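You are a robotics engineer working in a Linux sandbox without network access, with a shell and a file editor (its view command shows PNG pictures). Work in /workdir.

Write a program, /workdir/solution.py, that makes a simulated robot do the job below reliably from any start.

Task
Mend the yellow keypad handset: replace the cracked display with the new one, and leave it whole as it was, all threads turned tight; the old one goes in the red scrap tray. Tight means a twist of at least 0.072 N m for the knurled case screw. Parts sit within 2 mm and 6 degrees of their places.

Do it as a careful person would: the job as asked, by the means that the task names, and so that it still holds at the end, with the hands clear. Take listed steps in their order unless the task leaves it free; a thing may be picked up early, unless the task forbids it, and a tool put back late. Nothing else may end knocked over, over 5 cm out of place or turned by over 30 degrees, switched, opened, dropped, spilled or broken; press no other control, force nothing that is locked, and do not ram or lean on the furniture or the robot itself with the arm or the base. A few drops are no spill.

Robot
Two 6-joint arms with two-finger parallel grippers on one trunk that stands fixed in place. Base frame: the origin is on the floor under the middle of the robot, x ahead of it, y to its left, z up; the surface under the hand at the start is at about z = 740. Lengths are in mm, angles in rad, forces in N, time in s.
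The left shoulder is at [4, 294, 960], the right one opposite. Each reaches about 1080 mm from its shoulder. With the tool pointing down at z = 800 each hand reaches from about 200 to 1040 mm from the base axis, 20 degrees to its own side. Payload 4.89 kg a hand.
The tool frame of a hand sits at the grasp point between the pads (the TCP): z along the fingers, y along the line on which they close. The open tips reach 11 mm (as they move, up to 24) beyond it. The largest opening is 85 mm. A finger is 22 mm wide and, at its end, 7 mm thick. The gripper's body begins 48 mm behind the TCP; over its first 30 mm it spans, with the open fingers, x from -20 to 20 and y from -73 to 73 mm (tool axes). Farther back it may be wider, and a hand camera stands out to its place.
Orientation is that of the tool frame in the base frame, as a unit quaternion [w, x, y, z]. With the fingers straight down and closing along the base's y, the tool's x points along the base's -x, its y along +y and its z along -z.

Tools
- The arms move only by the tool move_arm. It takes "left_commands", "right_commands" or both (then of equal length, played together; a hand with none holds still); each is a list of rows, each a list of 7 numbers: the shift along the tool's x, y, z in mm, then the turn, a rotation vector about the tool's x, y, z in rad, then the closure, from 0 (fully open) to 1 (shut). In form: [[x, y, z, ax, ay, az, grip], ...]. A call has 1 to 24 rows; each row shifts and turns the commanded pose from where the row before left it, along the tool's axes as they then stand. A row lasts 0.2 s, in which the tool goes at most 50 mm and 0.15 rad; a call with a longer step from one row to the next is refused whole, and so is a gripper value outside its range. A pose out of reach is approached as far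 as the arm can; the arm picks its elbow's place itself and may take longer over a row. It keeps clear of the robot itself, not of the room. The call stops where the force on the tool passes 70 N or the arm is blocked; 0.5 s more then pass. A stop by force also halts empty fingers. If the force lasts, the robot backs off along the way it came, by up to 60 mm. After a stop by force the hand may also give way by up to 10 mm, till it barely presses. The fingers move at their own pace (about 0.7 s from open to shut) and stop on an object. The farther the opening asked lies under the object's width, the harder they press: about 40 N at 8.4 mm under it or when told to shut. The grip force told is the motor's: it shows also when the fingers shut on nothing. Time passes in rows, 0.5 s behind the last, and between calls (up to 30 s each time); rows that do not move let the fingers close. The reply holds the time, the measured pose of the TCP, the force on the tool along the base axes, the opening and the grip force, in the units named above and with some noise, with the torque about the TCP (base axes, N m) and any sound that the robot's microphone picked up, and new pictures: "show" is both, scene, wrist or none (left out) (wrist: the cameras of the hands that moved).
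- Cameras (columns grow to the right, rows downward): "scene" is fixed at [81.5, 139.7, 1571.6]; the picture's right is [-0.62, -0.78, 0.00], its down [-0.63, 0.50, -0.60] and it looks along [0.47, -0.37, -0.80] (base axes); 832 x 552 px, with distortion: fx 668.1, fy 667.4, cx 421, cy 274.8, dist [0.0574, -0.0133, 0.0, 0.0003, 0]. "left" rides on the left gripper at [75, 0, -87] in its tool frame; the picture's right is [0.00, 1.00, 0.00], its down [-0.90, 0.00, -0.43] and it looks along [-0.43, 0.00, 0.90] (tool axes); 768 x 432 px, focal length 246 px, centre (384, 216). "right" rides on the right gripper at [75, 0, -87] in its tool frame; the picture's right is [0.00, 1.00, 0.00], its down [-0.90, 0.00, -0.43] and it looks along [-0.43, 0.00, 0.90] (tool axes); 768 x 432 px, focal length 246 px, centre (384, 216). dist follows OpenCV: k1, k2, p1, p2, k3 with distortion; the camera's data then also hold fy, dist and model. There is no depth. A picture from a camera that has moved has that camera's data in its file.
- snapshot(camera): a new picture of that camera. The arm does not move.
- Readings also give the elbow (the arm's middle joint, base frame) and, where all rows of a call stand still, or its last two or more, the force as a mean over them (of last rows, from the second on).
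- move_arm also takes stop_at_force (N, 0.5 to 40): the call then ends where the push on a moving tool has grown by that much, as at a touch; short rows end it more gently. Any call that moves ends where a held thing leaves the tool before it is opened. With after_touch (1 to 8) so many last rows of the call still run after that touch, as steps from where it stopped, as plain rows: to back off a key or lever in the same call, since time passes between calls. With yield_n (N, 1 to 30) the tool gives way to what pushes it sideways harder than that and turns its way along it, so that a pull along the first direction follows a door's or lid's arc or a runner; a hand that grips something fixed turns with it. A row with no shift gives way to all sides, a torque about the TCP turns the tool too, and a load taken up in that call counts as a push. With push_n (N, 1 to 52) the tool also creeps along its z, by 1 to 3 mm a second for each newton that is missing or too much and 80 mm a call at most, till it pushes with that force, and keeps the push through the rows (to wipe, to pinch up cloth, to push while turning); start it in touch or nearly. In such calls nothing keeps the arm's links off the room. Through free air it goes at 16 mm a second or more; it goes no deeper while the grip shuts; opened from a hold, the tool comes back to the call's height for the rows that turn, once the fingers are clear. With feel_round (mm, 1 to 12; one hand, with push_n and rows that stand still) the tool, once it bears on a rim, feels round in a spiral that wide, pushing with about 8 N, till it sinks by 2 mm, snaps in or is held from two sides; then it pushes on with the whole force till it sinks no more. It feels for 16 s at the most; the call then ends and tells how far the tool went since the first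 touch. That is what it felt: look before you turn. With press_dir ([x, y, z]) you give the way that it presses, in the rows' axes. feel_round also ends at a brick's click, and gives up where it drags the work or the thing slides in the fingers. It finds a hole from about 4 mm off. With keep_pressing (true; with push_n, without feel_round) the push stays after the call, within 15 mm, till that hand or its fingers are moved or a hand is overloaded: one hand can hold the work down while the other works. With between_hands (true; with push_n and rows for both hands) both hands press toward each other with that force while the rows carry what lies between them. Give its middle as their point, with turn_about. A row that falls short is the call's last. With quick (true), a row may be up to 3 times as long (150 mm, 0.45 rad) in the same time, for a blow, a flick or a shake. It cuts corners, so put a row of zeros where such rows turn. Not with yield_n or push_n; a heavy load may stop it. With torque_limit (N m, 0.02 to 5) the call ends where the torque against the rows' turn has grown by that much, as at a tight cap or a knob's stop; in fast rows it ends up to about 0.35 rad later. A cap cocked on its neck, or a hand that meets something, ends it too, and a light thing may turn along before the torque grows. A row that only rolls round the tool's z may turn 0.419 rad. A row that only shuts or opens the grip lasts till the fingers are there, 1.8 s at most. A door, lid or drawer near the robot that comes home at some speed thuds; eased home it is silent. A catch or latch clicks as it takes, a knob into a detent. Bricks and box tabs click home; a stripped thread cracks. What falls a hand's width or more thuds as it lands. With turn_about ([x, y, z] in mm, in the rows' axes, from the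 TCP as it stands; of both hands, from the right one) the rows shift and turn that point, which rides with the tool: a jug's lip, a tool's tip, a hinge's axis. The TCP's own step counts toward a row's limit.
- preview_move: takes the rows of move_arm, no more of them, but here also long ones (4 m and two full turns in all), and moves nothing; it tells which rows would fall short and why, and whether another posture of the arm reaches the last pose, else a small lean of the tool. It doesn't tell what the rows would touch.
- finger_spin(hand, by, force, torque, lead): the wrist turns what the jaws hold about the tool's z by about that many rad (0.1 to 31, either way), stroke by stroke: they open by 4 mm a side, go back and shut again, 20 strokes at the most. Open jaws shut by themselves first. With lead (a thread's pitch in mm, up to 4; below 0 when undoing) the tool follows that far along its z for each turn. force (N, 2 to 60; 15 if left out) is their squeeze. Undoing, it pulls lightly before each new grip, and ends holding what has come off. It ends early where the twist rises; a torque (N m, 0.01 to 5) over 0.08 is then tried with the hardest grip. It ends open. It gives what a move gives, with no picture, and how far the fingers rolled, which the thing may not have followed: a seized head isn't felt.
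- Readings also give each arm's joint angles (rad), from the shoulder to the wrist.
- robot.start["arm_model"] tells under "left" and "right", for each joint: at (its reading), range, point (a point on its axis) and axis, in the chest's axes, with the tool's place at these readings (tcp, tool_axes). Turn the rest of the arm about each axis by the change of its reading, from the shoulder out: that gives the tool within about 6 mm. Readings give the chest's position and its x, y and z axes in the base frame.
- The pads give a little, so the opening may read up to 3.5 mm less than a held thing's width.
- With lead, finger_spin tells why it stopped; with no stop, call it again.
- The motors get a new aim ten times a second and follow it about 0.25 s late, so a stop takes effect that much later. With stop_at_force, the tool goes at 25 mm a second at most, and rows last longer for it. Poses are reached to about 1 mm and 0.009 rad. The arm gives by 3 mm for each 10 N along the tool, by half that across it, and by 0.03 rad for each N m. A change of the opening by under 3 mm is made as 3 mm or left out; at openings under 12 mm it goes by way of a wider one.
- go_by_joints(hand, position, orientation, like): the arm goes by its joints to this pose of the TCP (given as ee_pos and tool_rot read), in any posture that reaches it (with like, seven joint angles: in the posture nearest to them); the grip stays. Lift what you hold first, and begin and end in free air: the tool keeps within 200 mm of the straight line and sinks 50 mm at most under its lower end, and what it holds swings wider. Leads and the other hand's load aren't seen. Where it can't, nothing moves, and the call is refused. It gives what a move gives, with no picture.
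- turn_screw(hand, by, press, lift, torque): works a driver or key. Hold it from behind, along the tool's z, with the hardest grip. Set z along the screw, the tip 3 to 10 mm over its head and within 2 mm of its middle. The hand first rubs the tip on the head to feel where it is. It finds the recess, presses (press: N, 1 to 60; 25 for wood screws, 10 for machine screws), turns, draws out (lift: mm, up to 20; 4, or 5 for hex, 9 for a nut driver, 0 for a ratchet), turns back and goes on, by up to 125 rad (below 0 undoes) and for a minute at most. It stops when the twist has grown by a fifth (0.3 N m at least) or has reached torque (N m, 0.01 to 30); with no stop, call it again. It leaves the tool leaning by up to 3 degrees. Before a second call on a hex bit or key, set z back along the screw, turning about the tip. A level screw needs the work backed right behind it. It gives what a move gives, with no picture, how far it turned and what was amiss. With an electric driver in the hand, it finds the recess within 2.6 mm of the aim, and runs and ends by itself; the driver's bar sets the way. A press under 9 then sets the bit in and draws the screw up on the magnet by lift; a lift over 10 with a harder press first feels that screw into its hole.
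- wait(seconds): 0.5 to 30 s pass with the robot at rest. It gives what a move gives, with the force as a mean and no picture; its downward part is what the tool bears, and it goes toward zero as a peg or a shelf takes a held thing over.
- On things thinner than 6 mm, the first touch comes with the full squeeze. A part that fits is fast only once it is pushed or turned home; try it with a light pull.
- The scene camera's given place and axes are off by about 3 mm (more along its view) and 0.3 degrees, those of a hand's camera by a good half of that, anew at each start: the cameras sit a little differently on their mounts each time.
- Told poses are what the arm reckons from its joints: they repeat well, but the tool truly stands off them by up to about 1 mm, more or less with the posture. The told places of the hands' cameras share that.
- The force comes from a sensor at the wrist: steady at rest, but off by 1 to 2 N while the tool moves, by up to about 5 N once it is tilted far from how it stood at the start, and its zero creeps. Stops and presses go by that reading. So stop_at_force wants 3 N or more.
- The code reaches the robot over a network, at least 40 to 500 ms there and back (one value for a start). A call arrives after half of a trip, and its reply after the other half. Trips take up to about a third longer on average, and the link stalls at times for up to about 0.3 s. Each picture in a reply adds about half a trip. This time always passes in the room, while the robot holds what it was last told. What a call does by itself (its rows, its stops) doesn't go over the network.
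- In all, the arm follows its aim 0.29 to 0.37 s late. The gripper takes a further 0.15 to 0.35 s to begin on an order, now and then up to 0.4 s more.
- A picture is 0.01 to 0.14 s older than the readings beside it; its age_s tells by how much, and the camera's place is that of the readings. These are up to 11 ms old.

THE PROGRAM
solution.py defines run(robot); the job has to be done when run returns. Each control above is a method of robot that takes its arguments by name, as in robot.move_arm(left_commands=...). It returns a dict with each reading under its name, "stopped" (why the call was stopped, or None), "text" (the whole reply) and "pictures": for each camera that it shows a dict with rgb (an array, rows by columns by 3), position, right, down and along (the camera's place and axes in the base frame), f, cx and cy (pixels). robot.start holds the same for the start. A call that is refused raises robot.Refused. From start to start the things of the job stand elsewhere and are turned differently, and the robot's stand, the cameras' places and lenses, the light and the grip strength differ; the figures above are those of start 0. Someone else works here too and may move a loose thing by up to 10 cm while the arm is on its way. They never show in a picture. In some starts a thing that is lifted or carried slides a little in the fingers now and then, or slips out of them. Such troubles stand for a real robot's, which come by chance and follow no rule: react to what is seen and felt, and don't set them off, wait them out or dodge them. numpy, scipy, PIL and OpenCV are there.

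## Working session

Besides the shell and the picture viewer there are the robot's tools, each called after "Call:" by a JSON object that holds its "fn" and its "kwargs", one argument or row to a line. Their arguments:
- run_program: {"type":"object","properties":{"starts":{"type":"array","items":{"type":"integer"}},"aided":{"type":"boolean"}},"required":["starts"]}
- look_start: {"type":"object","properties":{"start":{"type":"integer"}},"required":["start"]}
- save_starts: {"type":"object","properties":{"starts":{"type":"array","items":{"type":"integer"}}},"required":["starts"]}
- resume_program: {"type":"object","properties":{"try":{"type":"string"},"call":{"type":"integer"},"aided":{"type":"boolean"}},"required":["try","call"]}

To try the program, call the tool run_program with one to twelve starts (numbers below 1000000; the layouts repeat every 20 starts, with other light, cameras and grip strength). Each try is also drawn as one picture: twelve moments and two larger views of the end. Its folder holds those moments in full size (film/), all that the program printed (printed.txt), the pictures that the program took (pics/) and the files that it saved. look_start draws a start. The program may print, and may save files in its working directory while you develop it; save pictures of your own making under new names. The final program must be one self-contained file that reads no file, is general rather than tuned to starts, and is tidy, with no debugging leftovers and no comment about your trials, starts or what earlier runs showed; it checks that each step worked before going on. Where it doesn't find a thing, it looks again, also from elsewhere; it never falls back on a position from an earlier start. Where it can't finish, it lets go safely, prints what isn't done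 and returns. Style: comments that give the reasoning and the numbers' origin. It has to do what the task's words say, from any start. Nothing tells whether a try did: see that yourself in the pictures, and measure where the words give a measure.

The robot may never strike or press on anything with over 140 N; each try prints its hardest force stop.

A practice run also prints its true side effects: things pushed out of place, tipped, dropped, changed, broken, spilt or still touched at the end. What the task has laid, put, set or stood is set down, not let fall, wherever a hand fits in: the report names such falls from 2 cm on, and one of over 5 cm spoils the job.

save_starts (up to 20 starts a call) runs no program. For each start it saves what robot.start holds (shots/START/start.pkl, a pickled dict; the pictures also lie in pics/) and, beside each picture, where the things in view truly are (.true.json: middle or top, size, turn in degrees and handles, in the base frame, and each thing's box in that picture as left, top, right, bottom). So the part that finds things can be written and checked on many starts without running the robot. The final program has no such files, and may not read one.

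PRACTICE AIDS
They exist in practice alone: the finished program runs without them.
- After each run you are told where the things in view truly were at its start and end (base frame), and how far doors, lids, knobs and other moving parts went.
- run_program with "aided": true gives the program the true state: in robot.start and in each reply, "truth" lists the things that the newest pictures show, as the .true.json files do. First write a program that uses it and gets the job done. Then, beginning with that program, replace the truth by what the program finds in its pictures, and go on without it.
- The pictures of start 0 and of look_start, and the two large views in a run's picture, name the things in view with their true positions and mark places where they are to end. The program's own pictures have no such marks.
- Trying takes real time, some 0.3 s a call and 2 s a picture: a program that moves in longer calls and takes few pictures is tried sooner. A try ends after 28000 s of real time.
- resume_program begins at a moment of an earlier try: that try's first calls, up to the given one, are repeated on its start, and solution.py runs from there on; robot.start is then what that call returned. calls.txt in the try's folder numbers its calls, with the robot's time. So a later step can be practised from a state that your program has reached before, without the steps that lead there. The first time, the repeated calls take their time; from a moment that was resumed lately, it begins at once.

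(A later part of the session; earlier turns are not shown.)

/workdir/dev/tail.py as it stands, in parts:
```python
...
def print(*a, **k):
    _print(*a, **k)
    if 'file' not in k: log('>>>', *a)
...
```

View /workdir/runs/017_start22/film.png

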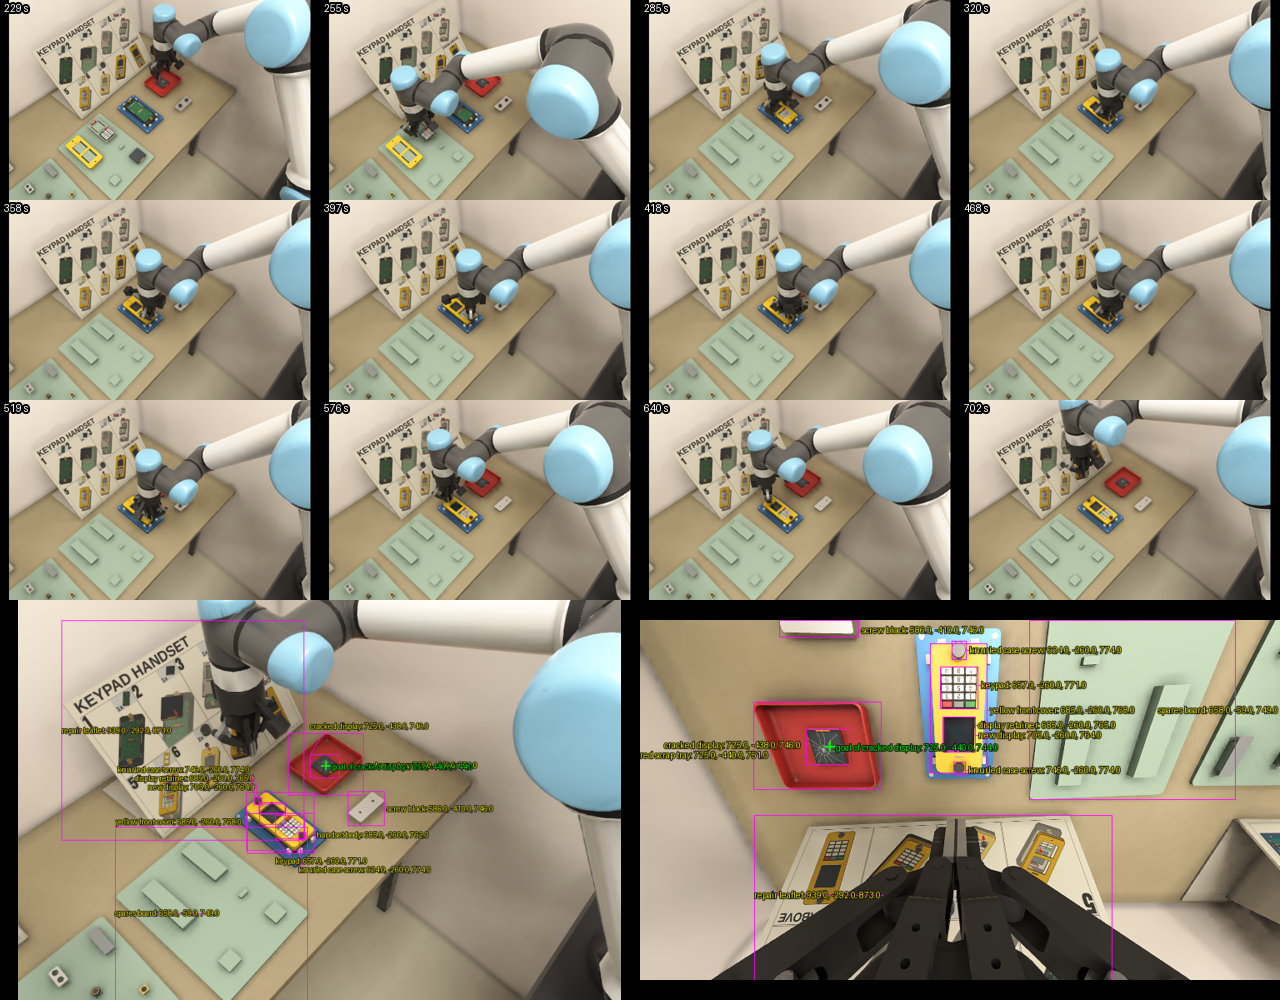

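```bash
cd /workdir && grep -v "truth:" runs/017_start22/debug.txt | awk '/^#175 /,0' | grep -v mean_torque | sed -e 's/tighten<fasten<fasten_screws/T/' | cut -c1-170 | awk 'NR<=62 || (NR>=112 && NR<=165)'
```

```text
#175 t=370.1 T n=3 [624.50 -260.10 799.80 | -2 -4 1599] F=[-0.5, 0.2, 3.2] Tz=0.0 w=13.6 ff=42.0 q7=-1.555 
#176 t=371.4 T n=3 [624.40 -260.00 799.80 | -2 -4 896] F=[-0.3, 0.7, 3.3] Tz=0.08 w=13.6 ff=41.8 q7=-0.85 
#180 t=375.3 T n=3 [624.40 -260.00 799.40 | 4 -2 198] F=[-0.1, 0.2, 2.7] Tz=0.08 w=13.6 ff=41.8 q7=-0.155 
#184 t=379.3 T n=3 [624.50 -260.20 799.20 | 4 -0 -497] F=[-1.6, 1.7, 0.0] Tz=0.14 w=13.6 ff=41.9 q7=0.543 
#188 t=383.1 T n=2 [624.80 -260.30 799.50 | 2 0 -603] F=[0.7, -0.1, 0.0] Tz=0.07 w=13.6 ff=41.5 q7=0.649 
#192 t=387.0 T n=3 [624.50 -260.20 799.50 | 0 0 -1098] F=[0.2, -0.1, 0.0] Tz=0.08 w=13.6 ff=41.6 q7=1.143 
#196 t=391.0 T n=3 [624.40 -260.30 799.50 | 0 -0 -1543] F=[0.1, 0.0, 0.2] Tz=0.04 w=13.6 ff=42.0 q7=1.588 
#197 t=392.3 T n=3 [624.30 -260.20 799.50 | -0 2 -1987] F=[0.3, 0.3, 0.4] Tz=0.08 w=13.6 ff=41.5 q7=2.032 
#201 t=396.1 T n=2 [624.20 -260.10 799.50 | -0 3 -2342] F=[0.1, -0.1, 0.3] Tz=0.12 w=13.6 ff=42.0 q7=2.388 
#205 t=399.8 T n=2 [624.20 -260.10 799.50 | 3 3 -2626] F=[0.0, 0.3, 0.2] Tz=0.08 w=13.6 ff=42.1 q7=2.67 
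#209 t=403.6 T n=2 [624.30 -260.10 799.50 | 3 3 -2905] F=[0.2, 0.5, 1.0] Tz=0.08 w=13.6 ff=41.3 q7=2.951 
#213 t=411.2 T n=18 [624.70 -260.00 800.50 | 3 6 2993] F=[0.0, 0.4, 0.2] Tz=-0.01 w=22.4 ff=0.1 q7=-2.948 
#217 t=415.9 T n=5 [624.90 -260.10 800.30 | 0 3 2501] F=[-0.5, 0.0, 3.7] Tz=0.05 w=13.6 ff=42.3 q7=-2.454 
#218 t=417.0 T n=2 [624.80 -260.10 800.10 | 0 2 2217] F=[-0.3, 0.1, 3.0] Tz=0.07 w=13.6 ff=42.1 q7=-2.169 
#222 t=421.0 T n=3 [624.50 -259.90 799.90 | 2 2 1517] F=[0.3, 0.5, 2.5] Tz=0.05 w=13.6 ff=42.1 q7=-1.471 
#223 t=422.1 T n=2 [624.40 -259.90 799.70 | 0 0 1233] F=[0.6, 0.2, 0.4] Tz=0.05 w=13.6 ff=42.1 q7=-1.187 
#224 t=423.2 T n=2 [624.40 -259.90 799.70 | 0 -2 947] F=[-0.4, 0.1, 0.5] Tz=0.05 w=13.6 ff=41.8 q7=-0.902 
#225 t=424.3 T n=2 [624.40 -259.90 799.70 | 0 -2 662] F=[-0.2, 0.1, 0.8] Tz=0.08 w=13.6 ff=41.9 q7=-0.616 
#229 t=428.1 T n=2 [624.40 -259.80 799.70 | 0 -2 283] F=[0.3, 0.5, 0.2] Tz=0.02 w=13.6 ff=41.5 q7=-0.237 
#230 t=429.3 T n=3 [624.40 -259.80 799.70 | 0 -2 -415] F=[-0.1, 0.4, 0.1] Tz=0.05 w=13.6 ff=41.6 q7=0.463 
#231 t=430.4 T n=2 [624.50 -259.80 799.70 | 0 -2 -700] F=[0.0, 0.0, 0.1] Tz=0.08 w=13.6 ff=41.7 q7=0.747 
#235 t=434.2 T n=2 [624.50 -259.90 799.70 | -2 0 -1077] F=[-0.2, 0.1, 0.2] Tz=0.07 w=13.6 ff=42.1 q7=1.122 
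#239 t=438.0 T n=2 [624.40 -259.90 799.70 | -2 0 -1452] F=[0.0, 0.2, 0.3] Tz=0.16 w=13.2 ff=41.7 q7=1.499 
#243 t=441.8 T n=2 [624.30 -259.90 799.70 | -2 -0 -1562] F=[0.0, 0.4, 0.3] Tz=0.09 w=13.6 ff=41.9 q7=1.609 
#247 t=445.5 T n=2 [624.30 -259.90 799.70 | -2 0 -1729] F=[0.4, 0.1, 0.2] Tz=0.08 w=13.6 ff=42.0 q7=1.777 
#251 t=449.3 T n=2 [624.30 -259.90 799.70 | -2 0 -1972] F=[-0.1, 0.0, 0.3] Tz=0.08 w=13.6 ff=41.9 q7=2.018 
#255 t=453.1 T n=2 [624.20 -259.80 799.70 | -2 -0 -2259] F=[0.2, 0.4, 0.6] Tz=0.07 w=13.6 ff=41.6 q7=2.304 
#259 t=456.8 T n=2 [624.50 -259.80 799.70 | -5 3 -2589] F=[-1.6, -1.1, 0.3] Tz=0.07 w=13.6 ff=41.7 q7=2.634 
#263 t=460.6 T n=2 [625.00 -259.70 799.70 | -6 6 -2905] F=[0.6, -0.4, 0.3] Tz=0.07 w=13.6 ff=41.9 q7=2.95 
#267 t=468.0 T n=18 [625.30 -259.80 800.70 | 0 3 2993] F=[0.4, 0.6, 0.3] Tz=0.0 w=22.0 ff=0.2 q7=-2.946 
#271 t=472.9 T n=5 [625.30 -260.40 800.40 | -3 5 2549] F=[1.2, -2.3, 2.6] Tz=0.1 w=13.6 ff=42.1 q7=-2.501 
#275 t=476.7 T n=2 [624.70 -260.20 800.30 | 3 -0 2354] F=[-0.1, -0.7, 3.5] Tz=0.08 w=13.6 ff=41.5 q7=-2.307 
#279 t=480.5 T n=2 [624.60 -260.10 800.10 | 0 2 1974] F=[-0.2, -0.2, 3.2] Tz=0.11 w=13.6 ff=41.5 q7=-1.929 
#283 t=484.3 T n=2 [624.50 -260.10 799.90 | 2 2 1758] F=[-0.5, -0.2, 3.3] Tz=0.08 w=13.6 ff=41.9 q7=-1.712 
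#287 t=488.1 T n=2 [624.50 -260.00 799.60 | 0 -0 1378] F=[-0.4, 0.2, 3.0] Tz=0.08 w=13.6 ff=41.9 q7=-1.333 
#291 t=491.8 T n=2 [624.50 -260.00 799.40 | 0 0 1002] F=[0.1, 0.4, 3.0] Tz=0.1 w=13.6 ff=42.4 q7=-0.956 
#295 t=495.6 T n=2 [624.40 -260.00 799.30 | 0 -0 649] F=[0.2, -0.1, 0.5] Tz=0.11 w=13.2 ff=41.9 q7=-0.604 
#299 t=499.4 T n=2 [624.40 -259.90 799.30 | 0 0 342] F=[0.2, 0.1, 0.4] Tz=0.08 w=13.6 ff=41.7 q7=-0.297 
#303 t=503.1 T n=2 [624.40 -259.90 799.30 | 0 0 32] F=[0.4, 0.2, 0.0] Tz=0.07 w=13.6 ff=42.1 q7=0.014 
#307 t=507.1 T n=3 [624.50 -259.90 799.40 | 0 -2 -392] F=[0.5, 0.0, 0.3] Tz=0.12 w=13.6 ff=41.8 q7=0.438 
#311 t=510.9 T n=2 [624.50 -259.90 799.40 | 0 -2 -609] F=[0.0, 0.4, 0.3] Tz=0.09 w=13.6 ff=41.5 q7=0.656 
#315 t=514.6 T n=2 [624.50 -259.90 799.40 | -2 -2 -920] F=[-0.4, 0.1, 0.5] Tz=0.07 w=13.6 ff=41.5 q7=0.965 
#319 t=518.4 T n=2 [624.50 -259.90 799.40 | -2 0 -1317] F=[0.0, -0.1, -0.3] Tz=0.16 w=13.6 ff=42.0 q7=1.365 
#323 t=522.1 T n=2 [624.60 -259.80 799.40 | -2 -0 -1490] F=[0.1, 0.1, 0.4] Tz=0.08 w=13.6 ff=42.2 q7=1.538 
#327 t=526.1 T n=3 [624.60 -259.80 799.40 | -2 0 -1938] F=[0.0, 0.3, 0.0] Tz=0.06 w=13.2 ff=41.9 q7=1.984 
#328 t=527.2 T n=2 [624.70 -259.80 799.40 | -2 -0 -2201] F=[0.4, 0.3, 0.7] Tz=0.08 w=13.6 ff=42.0 q7=2.246 
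#332 t=531.0 T n=2 [624.70 -259.80 799.40 | -0 3 -2576] F=[0.7, 0.3, 0.4] Tz=0.07 w=13.2 ff=41.6 q7=2.621 
#336 t=534.8 T n=2 [624.70 -259.90 799.40 | -0 3 -2909] F=[0.0, -0.2, 0.6] Tz=0.09 w=13.6 ff=42.3 q7=2.955 
#340 t=542.0 T n=18 [624.70 -259.90 800.60 | -3 -9 2997] F=[-0.2, 0.4, 0.5] Tz=-0.01 w=22.4 ff=0.0 q7=-2.955 
#344 t=546.8 T n=4 [625.10 -260.20 800.30 | 3 3 2694] F=[-0.2, 0.0, 3.0] Tz=0.15 w=13.6 ff=41.9 q7=-2.648 
#348 t=554.2 feel_height<fasten<fasten_screws n=14 [625.00 -260.30 810.20 | -2 -2 -2] F=[0.1, 0.2, 0.8] Tz=0.0 w=0.0 ff=30.7 q7=0.047 
#349 t=556.0 lower<feel_height<fasten<fasten_screws n=8 [624.80 -260.20 804.80 | -2 -2 0] F=[0.0, 0.6, 0.9] Tz=0.0 w=0.0 ff=31.0 q7=0.047 ['stopped in row 6 (right hand):
#350 t=557.2 press<feel_height<fasten<fasten_screws n=3 [624.80 -260.10 804.80 | -2 -2 0] F=[-0.38, 0.16, 3.02] Tz=0.01 w=0.0 ff=31.9 q7=0.047 
>>> lower screw: twist 0.090 N m, head +0.0 mm against before
#351 t=560.1 locate<take_screw<fasten n=9 [585.70 -410.30 811.90 | 4 -4 -8] F=[0.2, 0.6, -0.1] Tz=-0.01 w=22.0 ff=0.1 q7=-0.232 
#352 PIC look<look<locate<take_screw<fasten
      fit BLOCK_EDGES ['LEVEL'] [585.67 -410.72 740.09 | -0 -0 -6] q=1.00 d=[-0.10 0.18 0.01 | -0 -0 -0]
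#353 t=561.5 locate<take_screw<fasten n=3 [586.80 -391.20 811.80 | 2 -4 0] F=[-0.2, -0.4, 0.2] Tz=-0.03 w=22.0 ff=0.2 q7=-0.204 
#354 PIC look<look<locate<take_screw<fasten
      fit SCREW_EDGES ['LEVEL'] [586.76 -391.25 752.06 | -0 -0 0] q=1.00 d=[0.15 -0.20 -0.01 | -0 -0 0]
#355 t=563.4 take_screw<fasten<fasten_screws n=5 [586.90 -391.30 785.60 | -0 -2 -1571] F=[0.1, 0.6, 0.2] Tz=-0.03 w=22.0 ff=0.1 q7=1.37 
#356 t=564.7 lower<take_screw<fasten<fasten_screws n=3 [587.20 -391.30 777.40 | 0 -2 -1568] F=[0.1, 0.0, 1.0] Tz=0.01 w=22.0 ff=0.0 q7=1.367 
```

```bash
cd /workdir && python - <<'E'
import re
L=open('runs/017_start22/debug.txt').read().split('\n')
import matplotlib; matplotlib.use('Agg')
E
python - <<'E'
import re
L=open('/workdir/runs/017_start22/debug.txt').read().split('\n')
out=[];cur=None
for l in L:
    m=re.match(r'#(\d+) t=([\d.]+) (\S+) n=(\d+) \[(.*?)\] F=\[(.*?)\] Tz=(\S+) w=(\S+) ff=(\S+) q7=(\S+)',l)
    if not m or 'tighten' not in m.group(3): continue
    if m.group(3).startswith('mean'): out[-1]+=' '+m.group(7)
    else: out.append(f"#{m.group(1)} q7={float(m.group(10)):6.2f} w={m.group(8)} z={m.group(5).split()[2]} Fz={m.group(6).split(',')[2]:5s} Tz={m.group(7)}")
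print('\n'.join(out))
E
```

```text
#154 q7= -2.95 w=13.6 z=801.60 Fz= -0.1 Tz=-0.15
#155 q7=  2.94 w=13.6 z=800.70 Fz= 0.3  Tz=0.0
#156 q7= -2.95 w=22.4 z=800.20 Fz= 0.2  Tz=-0.01
#157 q7=  2.95 w=13.6 z=799.50 Fz= 0.0  Tz=-0.01
#158 q7= -2.95 w=22.0 z=800.50 Fz= 0.2  Tz=-0.01
#159 q7=  2.95 w=13.6 z=799.90 Fz= 3.3  Tz=0.0
#160 q7= -2.96 w=22.4 z=800.60 Fz= 0.2  Tz=-0.02
#161 q7=  2.96 w=13.6 z=799.90 Fz= 3.5  Tz=0.0
#162 q7= -2.96 w=22.4 z=800.40 Fz= 0.0  Tz=-0.01 0.0 0.0 0.0
#166 q7=  1.45 w=13.6 z=799.70 Fz= 2.1  Tz=-0.02
#167 q7=  2.15 w=13.6 z=799.60 Fz= 3.3  Tz=-0.01
#168 q7=  2.85 w=13.6 z=799.60 Fz= 3.3  Tz=0.01
#169 q7=  2.95 w=13.6 z=799.60 Fz= 3.2  Tz=-0.01
#170 q7= -2.95 w=22.4 z=800.00 Fz= 0.3  Tz=-0.01 0.0 0.0 -0.01
#174 q7= -2.25 w=13.6 z=799.90 Fz= 2.9  Tz=0.0
#175 q7= -1.55 w=13.6 z=799.80 Fz= 3.2  Tz=0.0
#176 q7= -0.85 w=13.6 z=799.80 Fz= 3.3  Tz=0.08 0.02 -0.02 -0.03
#180 q7= -0.15 w=13.6 z=799.40 Fz= 2.7  Tz=0.08 0.02 -0.02 -0.01
#184 q7=  0.54 w=13.6 z=799.20 Fz= 0.0  Tz=0.14 0.07 0.05 0.05
#188 q7=  0.65 w=13.6 z=799.50 Fz= 0.0  Tz=0.07 0.04 0.02 0.01
#192 q7=  1.14 w=13.6 z=799.50 Fz= 0.0  Tz=0.08 0.03 0.03 0.02
#196 q7=  1.59 w=13.6 z=799.50 Fz= 0.2  Tz=0.04
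#197 q7=  2.03 w=13.6 z=799.50 Fz= 0.4  Tz=0.08 0.05 0.04 0.03
#201 q7=  2.39 w=13.6 z=799.50 Fz= 0.3  Tz=0.12 0.04 0.04 0.03
#205 q7=  2.67 w=13.6 z=799.50 Fz= 0.2  Tz=0.08 0.04 0.03 0.03
#209 q7=  2.95 w=13.6 z=799.50 Fz= 1.0  Tz=0.08 0.02 0.03 0.01
#213 q7= -2.95 w=22.4 z=800.50 Fz= 0.2  Tz=-0.01 -0.01 -0.02 -0.01
#217 q7= -2.45 w=13.6 z=800.30 Fz= 3.7  Tz=0.05
#218 q7= -2.17 w=13.6 z=800.10 Fz= 3.0  Tz=0.07 0.02 0.0 -0.01
#222 q7= -1.47 w=13.6 z=799.90 Fz= 2.5  Tz=0.05
#223 q7= -1.19 w=13.6 z=799.70 Fz= 0.4  Tz=0.05
#224 q7= -0.90 w=13.6 z=799.70 Fz= 0.5  Tz=0.05
#225 q7= -0.62 w=13.6 z=799.70 Fz= 0.8  Tz=0.08 0.04 0.02 0.02
#229 q7= -0.24 w=13.6 z=799.70 Fz= 0.2  Tz=0.02
#230 q7=  0.46 w=13.6 z=799.70 Fz= 0.1  Tz=0.05
#231 q7=  0.75 w=13.6 z=799.70 Fz= 0.1  Tz=0.08 0.04 0.02 0.02
#235 q7=  1.12 w=13.6 z=799.70 Fz= 0.2  Tz=0.07 0.03 0.03 0.03
#239 q7=  1.50 w=13.2 z=799.70 Fz= 0.3  Tz=0.16 0.06 0.02 0.04
#243 q7=  1.61 w=13.6 z=799.70 Fz= 0.3  Tz=0.09 0.07 0.04 0.05
#247 q7=  1.78 w=13.6 z=799.70 Fz= 0.2  Tz=0.08 0.04 0.04 0.06
#251 q7=  2.02 w=13.6 z=799.70 Fz= 0.3  Tz=0.08 0.05 0.04 0.03
#255 q7=  2.30 w=13.6 z=799.70 Fz= 0.6  Tz=0.07 0.04 0.04 0.03
#259 q7=  2.63 w=13.6 z=799.70 Fz= 0.3  Tz=0.07 0.04 0.04 0.03
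#263 q7=  2.95 w=13.6 z=799.70 Fz= 0.3  Tz=0.07 0.03 0.02 0.01
#267 q7= -2.95 w=22.0 z=800.70 Fz= 0.3  Tz=0.0 -0.01 -0.01 0.0
#271 q7= -2.50 w=13.6 z=800.40 Fz= 2.6  Tz=0.1 0.06 0.05 0.06
#275 q7= -2.31 w=13.6 z=800.30 Fz= 3.5  Tz=0.08 0.05 0.03 0.03
#279 q7= -1.93 w=13.6 z=800.10 Fz= 3.2  Tz=0.11 0.07 0.05 0.03
#283 q7= -1.71 w=13.6 z=799.90 Fz= 3.3  Tz=0.08 0.06 0.03 0.02
#287 q7= -1.33 w=13.6 z=799.60 Fz= 3.0  Tz=0.08 0.06 0.04 0.01
#291 q7= -0.96 w=13.6 z=799.40 Fz= 3.0  Tz=0.1 0.05 0.03 0.02
#295 q7= -0.60 w=13.2 z=799.30 Fz= 0.5  Tz=0.11 0.04 0.03 0.04
#299 q7= -0.30 w=13.6 z=799.30 Fz= 0.4  Tz=0.08 0.05 0.04 0.05
#303 q7=  0.01 w=13.6 z=799.30 Fz= 0.0  Tz=0.07 0.04 0.03 0.03
#307 q7=  0.44 w=13.6 z=799.40 Fz= 0.3  Tz=0.12 0.05 0.05 0.04
#311 q7=  0.66 w=13.6 z=799.40 Fz= 0.3  Tz=0.09 0.06 0.04 0.03
#315 q7=  0.96 w=13.6 z=799.40 Fz= 0.5  Tz=0.07 0.04 0.04 0.03
#319 q7=  1.36 w=13.6 z=799.40 Fz= -0.3 Tz=0.16 0.05 0.03 0.04
#323 q7=  1.54 w=13.6 z=799.40 Fz= 0.4  Tz=0.08 0.03 0.03 0.02
#327 q7=  1.98 w=13.2 z=799.40 Fz= 0.0  Tz=0.06
#328 q7=  2.25 w=13.6 z=799.40 Fz= 0.7  Tz=0.08 0.04 0.04 0.03
#332 q7=  2.62 w=13.2 z=799.40 Fz= 0.4  Tz=0.07 0.03 0.03 0.02
#336 q7=  2.96 w=13.6 z=799.40 Fz= 0.6  Tz=0.09 0.05 0.04 0.04
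#340 q7= -2.96 w=22.4 z=800.60 Fz= 0.5  Tz=-0.01 0.0 -0.01 0.0
#344 q7= -2.65 w=13.6 z=800.30 Fz= 3.0  Tz=0.15 0.07 0.06 0.06
#363 q7= -2.94 w=13.6 z=801.60 Fz= 0.5  Tz=-0.13
#364 q7=  2.95 w=13.6 z=801.10 Fz= -0.7 Tz=0.01
#365 q7= -2.95 w=22.0 z=800.10 Fz= -0.1 Tz=0.0
#366 q7=  2.95 w=13.6 z=799.40 Fz= 2.2  Tz=0.0
#367 q7= -2.95 w=22.0 z=800.20 Fz= -0.1 Tz=0.0
#368 q7=  2.95 w=13.6 z=799.60 Fz= 2.9  Tz=0.01
#369 q7= -2.95 w=22.4 z=799.70 Fz= -0.1 Tz=-0.01
#370 q7=  2.95 w=13.6 z=799.30 Fz= 0.5  Tz=0.01
#371 q7= -2.95 w=22.4 z=799.90 Fz= 0.1  Tz=0.0 -0.02 0.0 0.0
#375 q7=  1.45 w=13.6 z=799.60 Fz= 2.6  Tz=0.01
#376 q7=  2.15 w=13.6 z=799.60 Fz= 2.4  Tz=-0.02
#377 q7=  2.85 w=13.6 z=799.50 Fz= 2.6  Tz=0.01
#378 q7= -2.95 w=22.4 z=799.80 Fz= -0.2 Tz=-0.01 0.0 -0.01 0.0
#382 q7= -2.25 w=13.6 z=799.80 Fz= 2.6  Tz=0.0
#383 q7= -1.55 w=13.6 z=799.70 Fz= 2.6  Tz=0.0
#384 q7= -0.86 w=13.6 z=799.60 Fz= 2.6  Tz=0.08 0.03 0.03 0.03
#388 q7= -0.43 w=13.6 z=799.80 Fz= 2.7  Tz=0.06
#389 q7= -0.17 w=13.6 z=799.60 Fz= 2.7  Tz=0.1 0.05 0.06 0.03
#393 q7=  0.09 w=13.6 z=799.70 Fz= 0.1  Tz=0.16 0.07 0.05 0.04
#397 q7=  0.18 w=13.6 z=799.60 Fz= 1.3  Tz=0.07 0.04 0.04 0.02
#401 q7=  0.61 w=13.6 z=799.40 Fz= 0.2  Tz=0.02
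#402 q7=  1.30 w=13.2 z=799.50 Fz= 0.5  Tz=0.08 0.04 0.05 0.05
#406 q7=  1.61 w=13.6 z=799.50 Fz= 0.5  Tz=0.09 0.06 0.06 0.06
#410 q7=  1.81 w=13.6 z=799.60 Fz= 0.4  Tz=0.04
#411 q7=  2.25 w=13.6 z=799.60 Fz= 0.4  Tz=0.08 0.05 0.06 0.05
#415 q7=  2.52 w=13.6 z=799.60 Fz= 0.7  Tz=0.06
#416 q7=  2.78 w=13.6 z=799.60 Fz= 0.2  Tz=0.06
#417 q7=  2.95 w=13.2 z=799.60 Fz= 0.1  Tz=0.08 0.03 0.03 0.02
#421 q7= -2.96 w=22.4 z=800.10 Fz= 0.2  Tz=-0.01 -0.01 -0.02 -0.01
#425 q7= -2.51 w=13.6 z=799.90 Fz= 2.8  Tz=0.05
#426 q7= -2.23 w=13.6 z=799.70 Fz= 3.5  Tz=0.1 0.05 0.04 0.02
#430 q7= -1.97 w=13.6 z=799.40 Fz= 3.3  Tz=0.18 0.06 0.07 0.06Traceback (most recent call last):
  File "<stdin>", line 3, in <module>
ModuleNotFoundError: No module named 'matplotlib'
```

```bash
cd /workdir && ls runs; cat runs/009_*/printed.txt | cut -c1-200 | sed -n 70,100p; echo; cat runs/010_*/printed.txt | cut -c1-220 | head -90
```

```text
002_start0
003_start0
004_start0
005_start0
006_start0
007_start0
008_start0
009_start1
010_start2
011_start22
012_start22
013_start22
014_start22
015_start22
016_start22
017_start22
stroke 1 t=274.3 p=[ 673.5 -259.9  801.9] c=[ 674.  -259.9  801.4] rot=[-0.006  0.003 -2.859] F=[-2.48 -0.3   4.16] T=[-0.07  0.07  0.01] w=13.6 ff=40.9  
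     yellow front cover [735.0, -260.0, 768.0] y-90.0 t0 [762.0, 773.0]; knurled case screw [674.0, -260.0, 776.0] y132.0 t0 [770.0, 783.0]; knurled case screw [841.0, -264.0, 747.0] y101.0 t180 [740.
 pressed t=281.0 p=[ 674.1 -259.7  802. ] c=[ 674.  -259.9  800.8] rot=[0.    0.006 2.943] F=[-0.34  0.51  2.56] T=[-0.02  0.06  0.02] w=13.6 ff=40.9  
stroke 2 t=284.9 p=[ 674.1 -259.7  801.5] c=[ 674.  -259.9  800.8] rot=[ 0.003 -0.006 -2.855] F=[0.13 0.45 3.4 ] T=[-0.13  0.03  0.01] w=13.6 ff=40.7  
     yellow front cover [735.0, -260.0, 768.0] y-90.0 t0 [762.0, 773.0]; knurled case screw [674.0, -260.0, 776.0] y160.0 t0 [769.0, 782.0]; knurled case screw [841.0, -264.0, 747.0] y101.0 t180 [740.
 pressed t=291.5 p=[ 673.9 -259.4  801.7] c=[ 674.  -259.9  800.2] rot=[0.    0.    2.947] F=[-0.29 -0.07  2.76] T=[-0.03  0.08  0.01] w=13.3 ff=40.4  
stroke 3 t=295.4 p=[ 673.9 -259.5  801. ] c=[ 674.  -259.9  800.2] rot=[-0.003 -0.    -2.859] F=[0.13 0.39 3.01] T=[-0.08  0.01  0.02] w=13.3 ff=41.3  
     yellow front cover [736.0, -260.0, 768.0] y-90.0 t0 [762.0, 773.0]; knurled case screw [674.0, -260.0, 775.0] y-173.0 t0 [769.0, 782.0]; knurled case screw [841.0, -264.0, 747.0] y101.0 t180 [740
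 pressed t=301.7 p=[ 673.8 -259.8  800.5] c=[ 674.  -259.9  799.6] rot=[0.003 0.    2.947] F=[-0.13  0.28  2.55] T=[-0.02  0.09  0.  ] w=13.6 ff=41.1  
stroke 4 q7=2.901 t=310.0 p=[ 673.8 -259.7  800. ] c=[ 674.  -259.9  799.6] rot=[-0.003 -0.    -2.859] F=[0.4 0.6 0.5] T=[-0.07  0.04  0.02] w=13.6 ff=41.0  
     yellow front cover [736.0, -260.0, 768.0] y-90.0 t0 [762.0, 773.0]; knurled case screw [674.0, -260.0, 774.0] y-146.0 t0 [768.0, 781.0]; knurled case screw [841.0, -264.0, 747.0] y101.0 t180 [740
 pressed t=316.3 p=[ 673.8 -259.6  800. ] c=[ 674.  -259.9  799. ] rot=[0.    0.    2.945] F=[-0.3   0.25  2.84] T=[-0.01  0.02  0.  ] w=13.3 ff=41.3  
stroke 5 q7=-2.449 t=317.6 p=[ 673.8 -259.5  800. ] c=[ 673.8 -259.5  800. ] rot=[0.    0.    2.492] F=[ 0.7 -0.2  0.5] T=[ 0.01  0.02 -0.02] w=13.3 ff=41.1 stopped in row 3 (right hand): the torque g
     knurled case screw [674.0, -260.0, 774.0] y-172.0 t0 [768.0, 781.0]; knurled case screw [841.0, -264.0, 747.0] y101.0 t180 [740.0, 753.0]; handset body [735.0, -260.0, 762.0] y-90.0 t0 [752.0, 77
  nip q7=-2.414 t=318.8 p=[ 673.8 -259.5  800. ] c=[ 673.8 -259.5  800. ] rot=[0.    0.    2.456] F=[0.3 0.4 0.2] T=[-0.06  0.03  0.02] w=13.3 ff=40.6  
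  nip q7=-2.374 t=319.9 p=[ 673.8 -259.5  800. ] c=[ 673.8 -259.5  800. ] rot=[0.    0.    2.416] F=[ 0.  -0.2  0.3] T=[ 0.02 -0.02  0.03] w=13.3 ff=41.0  
  nip q7=-2.335 t=321.0 p=[ 673.8 -259.5  800. ] c=[ 673.8 -259.5  800. ] rot=[0.    0.    2.377] F=[-0.2  0.3  0.3] T=[-0.05 -0.03  0.02] w=13.3 ff=40.3  
  nip q7=-2.290 t=322.1 p=[ 673.8 -259.4  800. ] c=[ 673.8 -259.5  800. ] rot=[0.    0.    2.333] F=[0.3 0.1 0.1] T=[0.01 0.04 0.  ] w=13.3 ff=40.9  
  nip q7=-2.253 t=323.2 p=[ 673.9 -259.4  800. ] c=[ 673.8 -259.5  800. ] rot=[0.    0.    2.297] F=[ 0.1  0.5 -0.1] T=[-0.06  0.01  0.02] w=13.3 ff=40.4  
  nip q7=-2.211 t=324.3 p=[ 673.9 -259.4  800. ] c=[ 673.8 -259.5  800. ] rot=[0.    0.    2.253] F=[0.2 0.8 0.2] T=[-0.12  0.01  0.02] w=13.3 ff=41.0  
  nip q7=-2.175 t=325.4 p=[ 673.9 -259.4  800. ] c=[ 673.8 -259.5  800. ] rot=[0.    0.    2.217] F=[0.1 0.2 0. ] T=[-0.03  0.01  0.01] w=13.3 ff=40.7  
  nip q7=-2.135 t=326.5 p=[ 673.9 -259.4  800. ] c=[ 673.8 -259.5  800. ] rot=[0.    0.    2.179] F=[0.1 0.4 0.8] T=[-0.05  0.    0.02] w=13.3 ff=41.3  
  nip q7=-2.093 t=327.6 p=[ 673.9 -259.4  799.9] c=[ 673.8 -259.5  800. ] rot=[0.    0.    2.134] F=[0.1 0.5 0.8] T=[-0.07  0.01  0.02] w=13.3 ff=40.7  
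  nip q7=-2.056 t=328.7 p=[ 673.9 -259.4  799.9] c=[ 673.8 -259.5  800. ] rot=[0.    0.    2.099] F=[0.3 0.4 0.2] T=[-0.06  0.02  0.02] w=13.3 ff=41.3  
  nip q7=-2.012 t=329.8 p=[ 673.9 -259.4  799.9] c=[ 673.8 -259.5  800. ] rot=[0.    0.    2.055] F=[0.4 0.2 0.3] T=[-0.02  0.05  0.02] w=13.3 ff=41.3  
  nip q7=-1.976 t=330.9 p=[ 673.9 -259.4  799.9] c=[ 673.8 -259.5  800. ] rot=[0.    0.    2.017] F=[0.4 0.4 0.2] T=[-0.05  0.06  0.02] w=13.3 ff=40.9  
  nip q7=-1.932 t=332.0 p=[ 673.9 -259.4  799.9] c=[ 673.8 -259.5  800. ] rot=[0.    0.    1.977] F=[0.4 0.7 0. ] T=[-0.1   0.06  0.02] w=13.3 ff=40.9  
  nip q7=-1.895 t=333.1 p=[ 673.9 -259.4  799.9] c=[ 673.8 -259.5  800. ] rot=[0.    0.    1.939] F=[0.5 0.8 0.3] T=[-0.12  0.06  0.02] w=13.3 ff=41.0  
     yellow front cover [736.0, -260.0, 768.0] y-90.0 t0 [762.0, 773.0]; knurled case screw [674.0, -260.0, 774.0] y156.0 t0 [768.0, 781.0]; knurled case screw [841.0, -264.0, 747.0] y101.0 t180 [740.
 pressed t=337.4 p=[ 673.9 -259.3  799.9] c=[ 673.8 -259.5  798.4] rot=[0.    0.    2.941] F=[0.1  0.38 2.64] T=[-0.14  0.08  0.  ] w=13.6 ff=40.9  
stroke 6 q7=-1.751 t=339.7 p=[ 674.  -259.3  799.8] c=[ 674.  -259.3  799.8] rot=[0.    0.    1.795] F=[ 0.3 -0.2 -0.1] T=[ 0.    0.02 -0.04] w=13.6 ff=40.5 stopped in row 6 (right hand): the torque g

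start [0.4 0.1 0.2] [0. 0. 0.]
still [0.5 0.  0.3] [0. 0. 0.]
one 3 [ 0.5 -0.  -0. ] [ 0.  0. -3.]
one 3 [0.5 0.2 0.6] [ 0.  0. -1.]
one 3 [ 0.1 -0.3  0.3] [-0.  0.  3.]
one 3 [0.3 0.4 0.4] [-0.  0. -0.]
one 3 [ 0.6  0.3 -0. ] [-0.  0.  5.]
one 3 [0.1 0.4 0.6] [-0. -0.  1.]
one 8 [-0.1 -0.1  0.5] [-0. -0.  1.]
one 8 [0.1 0.1 0.2] [-0. -0. -1.]
one 8 [0.4 0.  0.5] [-0. -0.  3.]
one 8 [0.5 0.1 0.3] [-0.  0. -1.]
one 8 [0.6 0.1 0.4] [-0.  0.  1.]
one 8 [ 0.3 -0.   0.5] [-0.  0. -1.]
1.2 steps [-0.3  0.1  0.7] [ 0.  0. -3.]
1.2 steps [0.2 0.4 0.5] [-0. -0.  2.]
1.2 steps [ 0.4 -0.2  0.5] [ 0. -0. -1.]
1.2 steps [ 0.1 -0.3  0.6] [-0. -0. -0.]
1.2 steps [ 0.2  -0.31  0.3 ] [ 0. -0. -1.]
1.2 steps [0.3  0.19 0.2 ] [ 0. -0. -3.]
force [0.01 0.19 0.  ] [-0.  0. -2.]
force [ 0.3  -0.41  0.4 ] [ 0. -0.  3.]
force [-0.2  -0.51  0.4 ] [0. 0. 3.]
force [-0.19 -0.11  0.5 ] [ 0. -0.  1.]
force [0.51 0.09 0.3 ] [ 0.  0. -3.]
force [ 0.71 -0.21  0.5 ] [ 0.  0. -3.]
far [ 0.03 -0.03  0.  ] [ 0.  2. -0.]
  still [-0.07  0.07  0.2 ] [ 0.  0. -0.]
  down [-0.17  0.17  0.4 ] [ 0.  0. -0.]
far [0.43 0.17 0.3 ] [ 0.  2. -0.]
  still [0.43 0.27 0.3 ] [ 0.  0. -0.]
  down [ 0.23 -0.03  0.3 ] [ 0.  0. -0.]
far [ 0.13 -0.03  0.2 ] [ 0.  0. -0.]
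  still [ 0.33 -0.23  0.2 ] [ 0.  0. -0.]
  down [-0.07 -0.13  0.  ] [ 0.  0. -0.]
far [0.53 0.37 0.5 ] [ 0.  0. -0.]
  still [0.53 0.17 0.6 ] [ 0.  0. -0.]
  down [0.33 0.07 0.3 ] [ 0.  0. -0.]
far [ 0.03 -0.13  0.4 ] [ 2. -0. -0.]
  still [0.03 0.07 0.3 ] [ 0.  0. -0.]
  down [-0.17 -0.03  0.1 ] [ 0.  0. -0.]
far [0.53 0.47 0.3 ] [ 0.  0. -0.]
  still [0.53 0.57 0.2 ] [ 0.  0. -0.]
  down [ 0.63 -0.43  0.1 ] [ 0.  0. -0.]
far [-0.07  0.37  0.4 ] [ 0.  0. -0.]
  still [0.03 0.17 0.4 ] [ 0.  0. -0.]
  down [0.03 0.07 0.1 ] [ 0.  0. -0.]
far [ 0.13  0.27 -0.1 ] [ 0.  2. -0.]
  still [0.13 0.17 0.1 ] [ 0.  0. -0.]
  down [0.23 0.17 0.2 ] [ 0.  0. -0.]
```

```bash
cd /workdir && cat runs/010_*/printed.txt | cut -c1-240 | sed -n '90,260p' | grep -v "^far\|^  still\|^  down" | head -120; ls dev
```

```text
b1.py
b2.py
b3.py
b4.py
b5.py
base.py
bundle.py
data.py
e1.py
e2.py
e3.py
e4.py
e5.py
e6.py
e7.py
e8.py
mk.py
mkdev.py
mont.py
mount0.npy
mount9.npy
t1.py
tail.py
vis.py
x1.py
x_reach.py
```

```bash
cd /workdir && for r in 002 003 004 005 006 007 008; do echo == $r; wc -l runs/${r}_*/printed.txt; done; grep -h -i "nip\|tight\|stroke\|spin" runs/00[5678]_*/printed.txt | cut -c1-230 | tail -90
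```

```text
== 002
42 runs/002_start0/printed.txt
== 003
55 runs/003_start0/printed.txt
== 004
81 runs/004_start0/printed.txt
== 005
40 runs/005_start0/printed.txt
== 006
38 runs/006_start0/printed.txt
== 007
148 runs/007_start0/printed.txt
== 008
38 runs/008_start0/printed.txt
spin t=33.7 p=[ 473.8 -209.7  801.3] c=[ 473.8 -209.7  801.3] rot=[-0.004 -0.002 -0.004] F=[ 0.2   0.26 -0.16] T=[-0.03  0.04  0.  ] w=19.9 ff=0.1 stop=None ['fingers rolled: -3.142', 'strokes: 3']
spin t=57.6 p=[ 473.4 -209.9  802.8] c=[ 473.4 -209.9  802.8] rot=[-0.004  0.004  0.004] F=[ 0.12  0.29 -0.33] T=[0.   0.07 0.01] w=19.9 ff=0.2 stop=None ['fingers rolled: -3.142', 'strokes: 3']
spin t=86.3 p=[ 473.5 -209.5  803.2] c=[ 473.5 -209.5  803.2] rot=[-0.004  0.004  0.002] F=[ 0.18  0.25 -0.1 ] T=[-0.05  0.01  0.01] w=19.9 ff=0.0 stop=None ['fingers rolled: -3.142', 'strokes: 3']
spin t=88.1 p=[ 473.2 -209.6  805.5] c=[ 473.2 -209.6  805.5] rot=[-0.004  0.004  0.002] F=[-0.5   0.13  4.75] T=[-0.01 -0.02  0.  ] w=0.0 ff=32.4 stop=the grip shut on nothing ['fingers rolled: 0.0', 'strokes: 0', 'stopped: the g
strokes: 0
stroke 0 t=12.9 p=[ 473.7 -209.4  799.8] c=[ 474.  -210.   798.9] rot=[ 0.003 -0.003  2.599] F=[0.38 0.14 0.17] T=[-0.03  0.05  0.02] w=13.7 ff=40.0 stop=None []
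stroke 1 t=21.2 p=[ 473.6 -209.4  800.2] c=[ 474.  -210.   799.3] rot=[ 0.    -0.003  2.603] F=[-0.05 -0.23  2.99] T=[0.01 0.08 0.01] w=13.7 ff=40.1 stop=None []
stroke 2 t=29.6 p=[ 473.1 -209.3  799.4] c=[ 474.  -210.   799.7] rot=[ 0.003 -0.003  2.599] F=[-0.02 -0.16 -0.43] T=[-0.01  0.06  0.02] w=13.7 ff=39.8 stop=None []
stroke 3 t=41.2 p=[ 473.8 -209.5  799.9] c=[ 474.  -210.   800.1] rot=[0.    0.    2.603] F=[ 0.72  0.36 -0.04] T=[-0.07  0.03  0.01] w=13.7 ff=40.0 stop=None []
stroke 4 t=52.6 p=[ 473.8 -209.7  799.9] c=[ 474.  -210.   800.5] rot=[ 0.    -0.005  2.603] F=[ 0.15 -0.28  2.89] T=[-0.01  0.08  0.01] w=13.7 ff=40.0 stop=None []
stroke 5 t=64.1 p=[ 474.3 -209.7  800. ] c=[ 474.  -210.   800.9] rot=[-0.003  0.     2.599] F=[ 0.57  0.52 -0.24] T=[-0.08  0.05  0.01] w=13.7 ff=39.7 stop=None []
stroke 6 t=76.1 p=[ 473.5 -209.7  799.4] c=[ 474.  -210.   801.3] rot=[ 0.    -0.003  2.601] F=[ 0.7   0.35 -0.21] T=[-0.1   0.09  0.  ] w=13.2 ff=39.6 stop=None []
stroke 0 t=99.9 p=[ 595.3 -209.2  798.9] c=[ 596.  -210.   798.9] rot=[0.    0.003 2.611] F=[ 1.98 -1.6   2.26] T=[-0.04  0.07  0.  ] w=13.7 ff=39.5 stop=None []
stroke 1 t=108.2 p=[ 595.5 -209.2  798.7] c=[ 596.  -210.   799.3] rot=[-0.003  0.     2.609] F=[ 1.92 -2.2   1.44] T=[-0.06 -0.03 -0.01] w=13.7 ff=39.8 stop=None []
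stroke 2 t=116.3 p=[ 595.4 -209.1  798.6] c=[ 596.  -210.   799.7] rot=[0.    0.008 2.613] F=[ 2.68 -1.23 -0.4 ] T=[-0.09  0.01  0.  ] w=13.7 ff=40.0 stop=None []
stroke 3 t=124.8 p=[ 595.1 -209.1  798.6] c=[ 596.  -210.   800.1] rot=[0.003 0.003 2.608] F=[-0.3  -1.16  2.57] T=[-0.07  0.04  0.  ] w=13.7 ff=39.8 stop=None []
stroke 4 t=133.2 p=[ 595.5 -209.3  798.7] c=[ 596.  -210.   800.5] rot=[-0.008  0.003  2.611] F=[ 1.69 -1.94  1.78] T=[-0.06  0.05  0.  ] w=13.2 ff=39.8 stop=None []
stroke 5 t=141.7 p=[ 595.5 -209.3  798.9] c=[ 596.  -210.   800.9] rot=[-0.008  0.005  2.609] F=[ 1.95 -1.9   2.  ] T=[ 0.01  0.03 -0.01] w=13.7 ff=39.9 stop=None []
stroke 6 t=150.2 p=[ 595.3 -209.1  798. ] c=[ 596.  -210.   801.3] rot=[-0.005  0.003  2.608] F=[ 0.28  0.04 -0.46] T=[-0.05  0.06  0.01] w=13.7 ff=40.2 stop=None []
```

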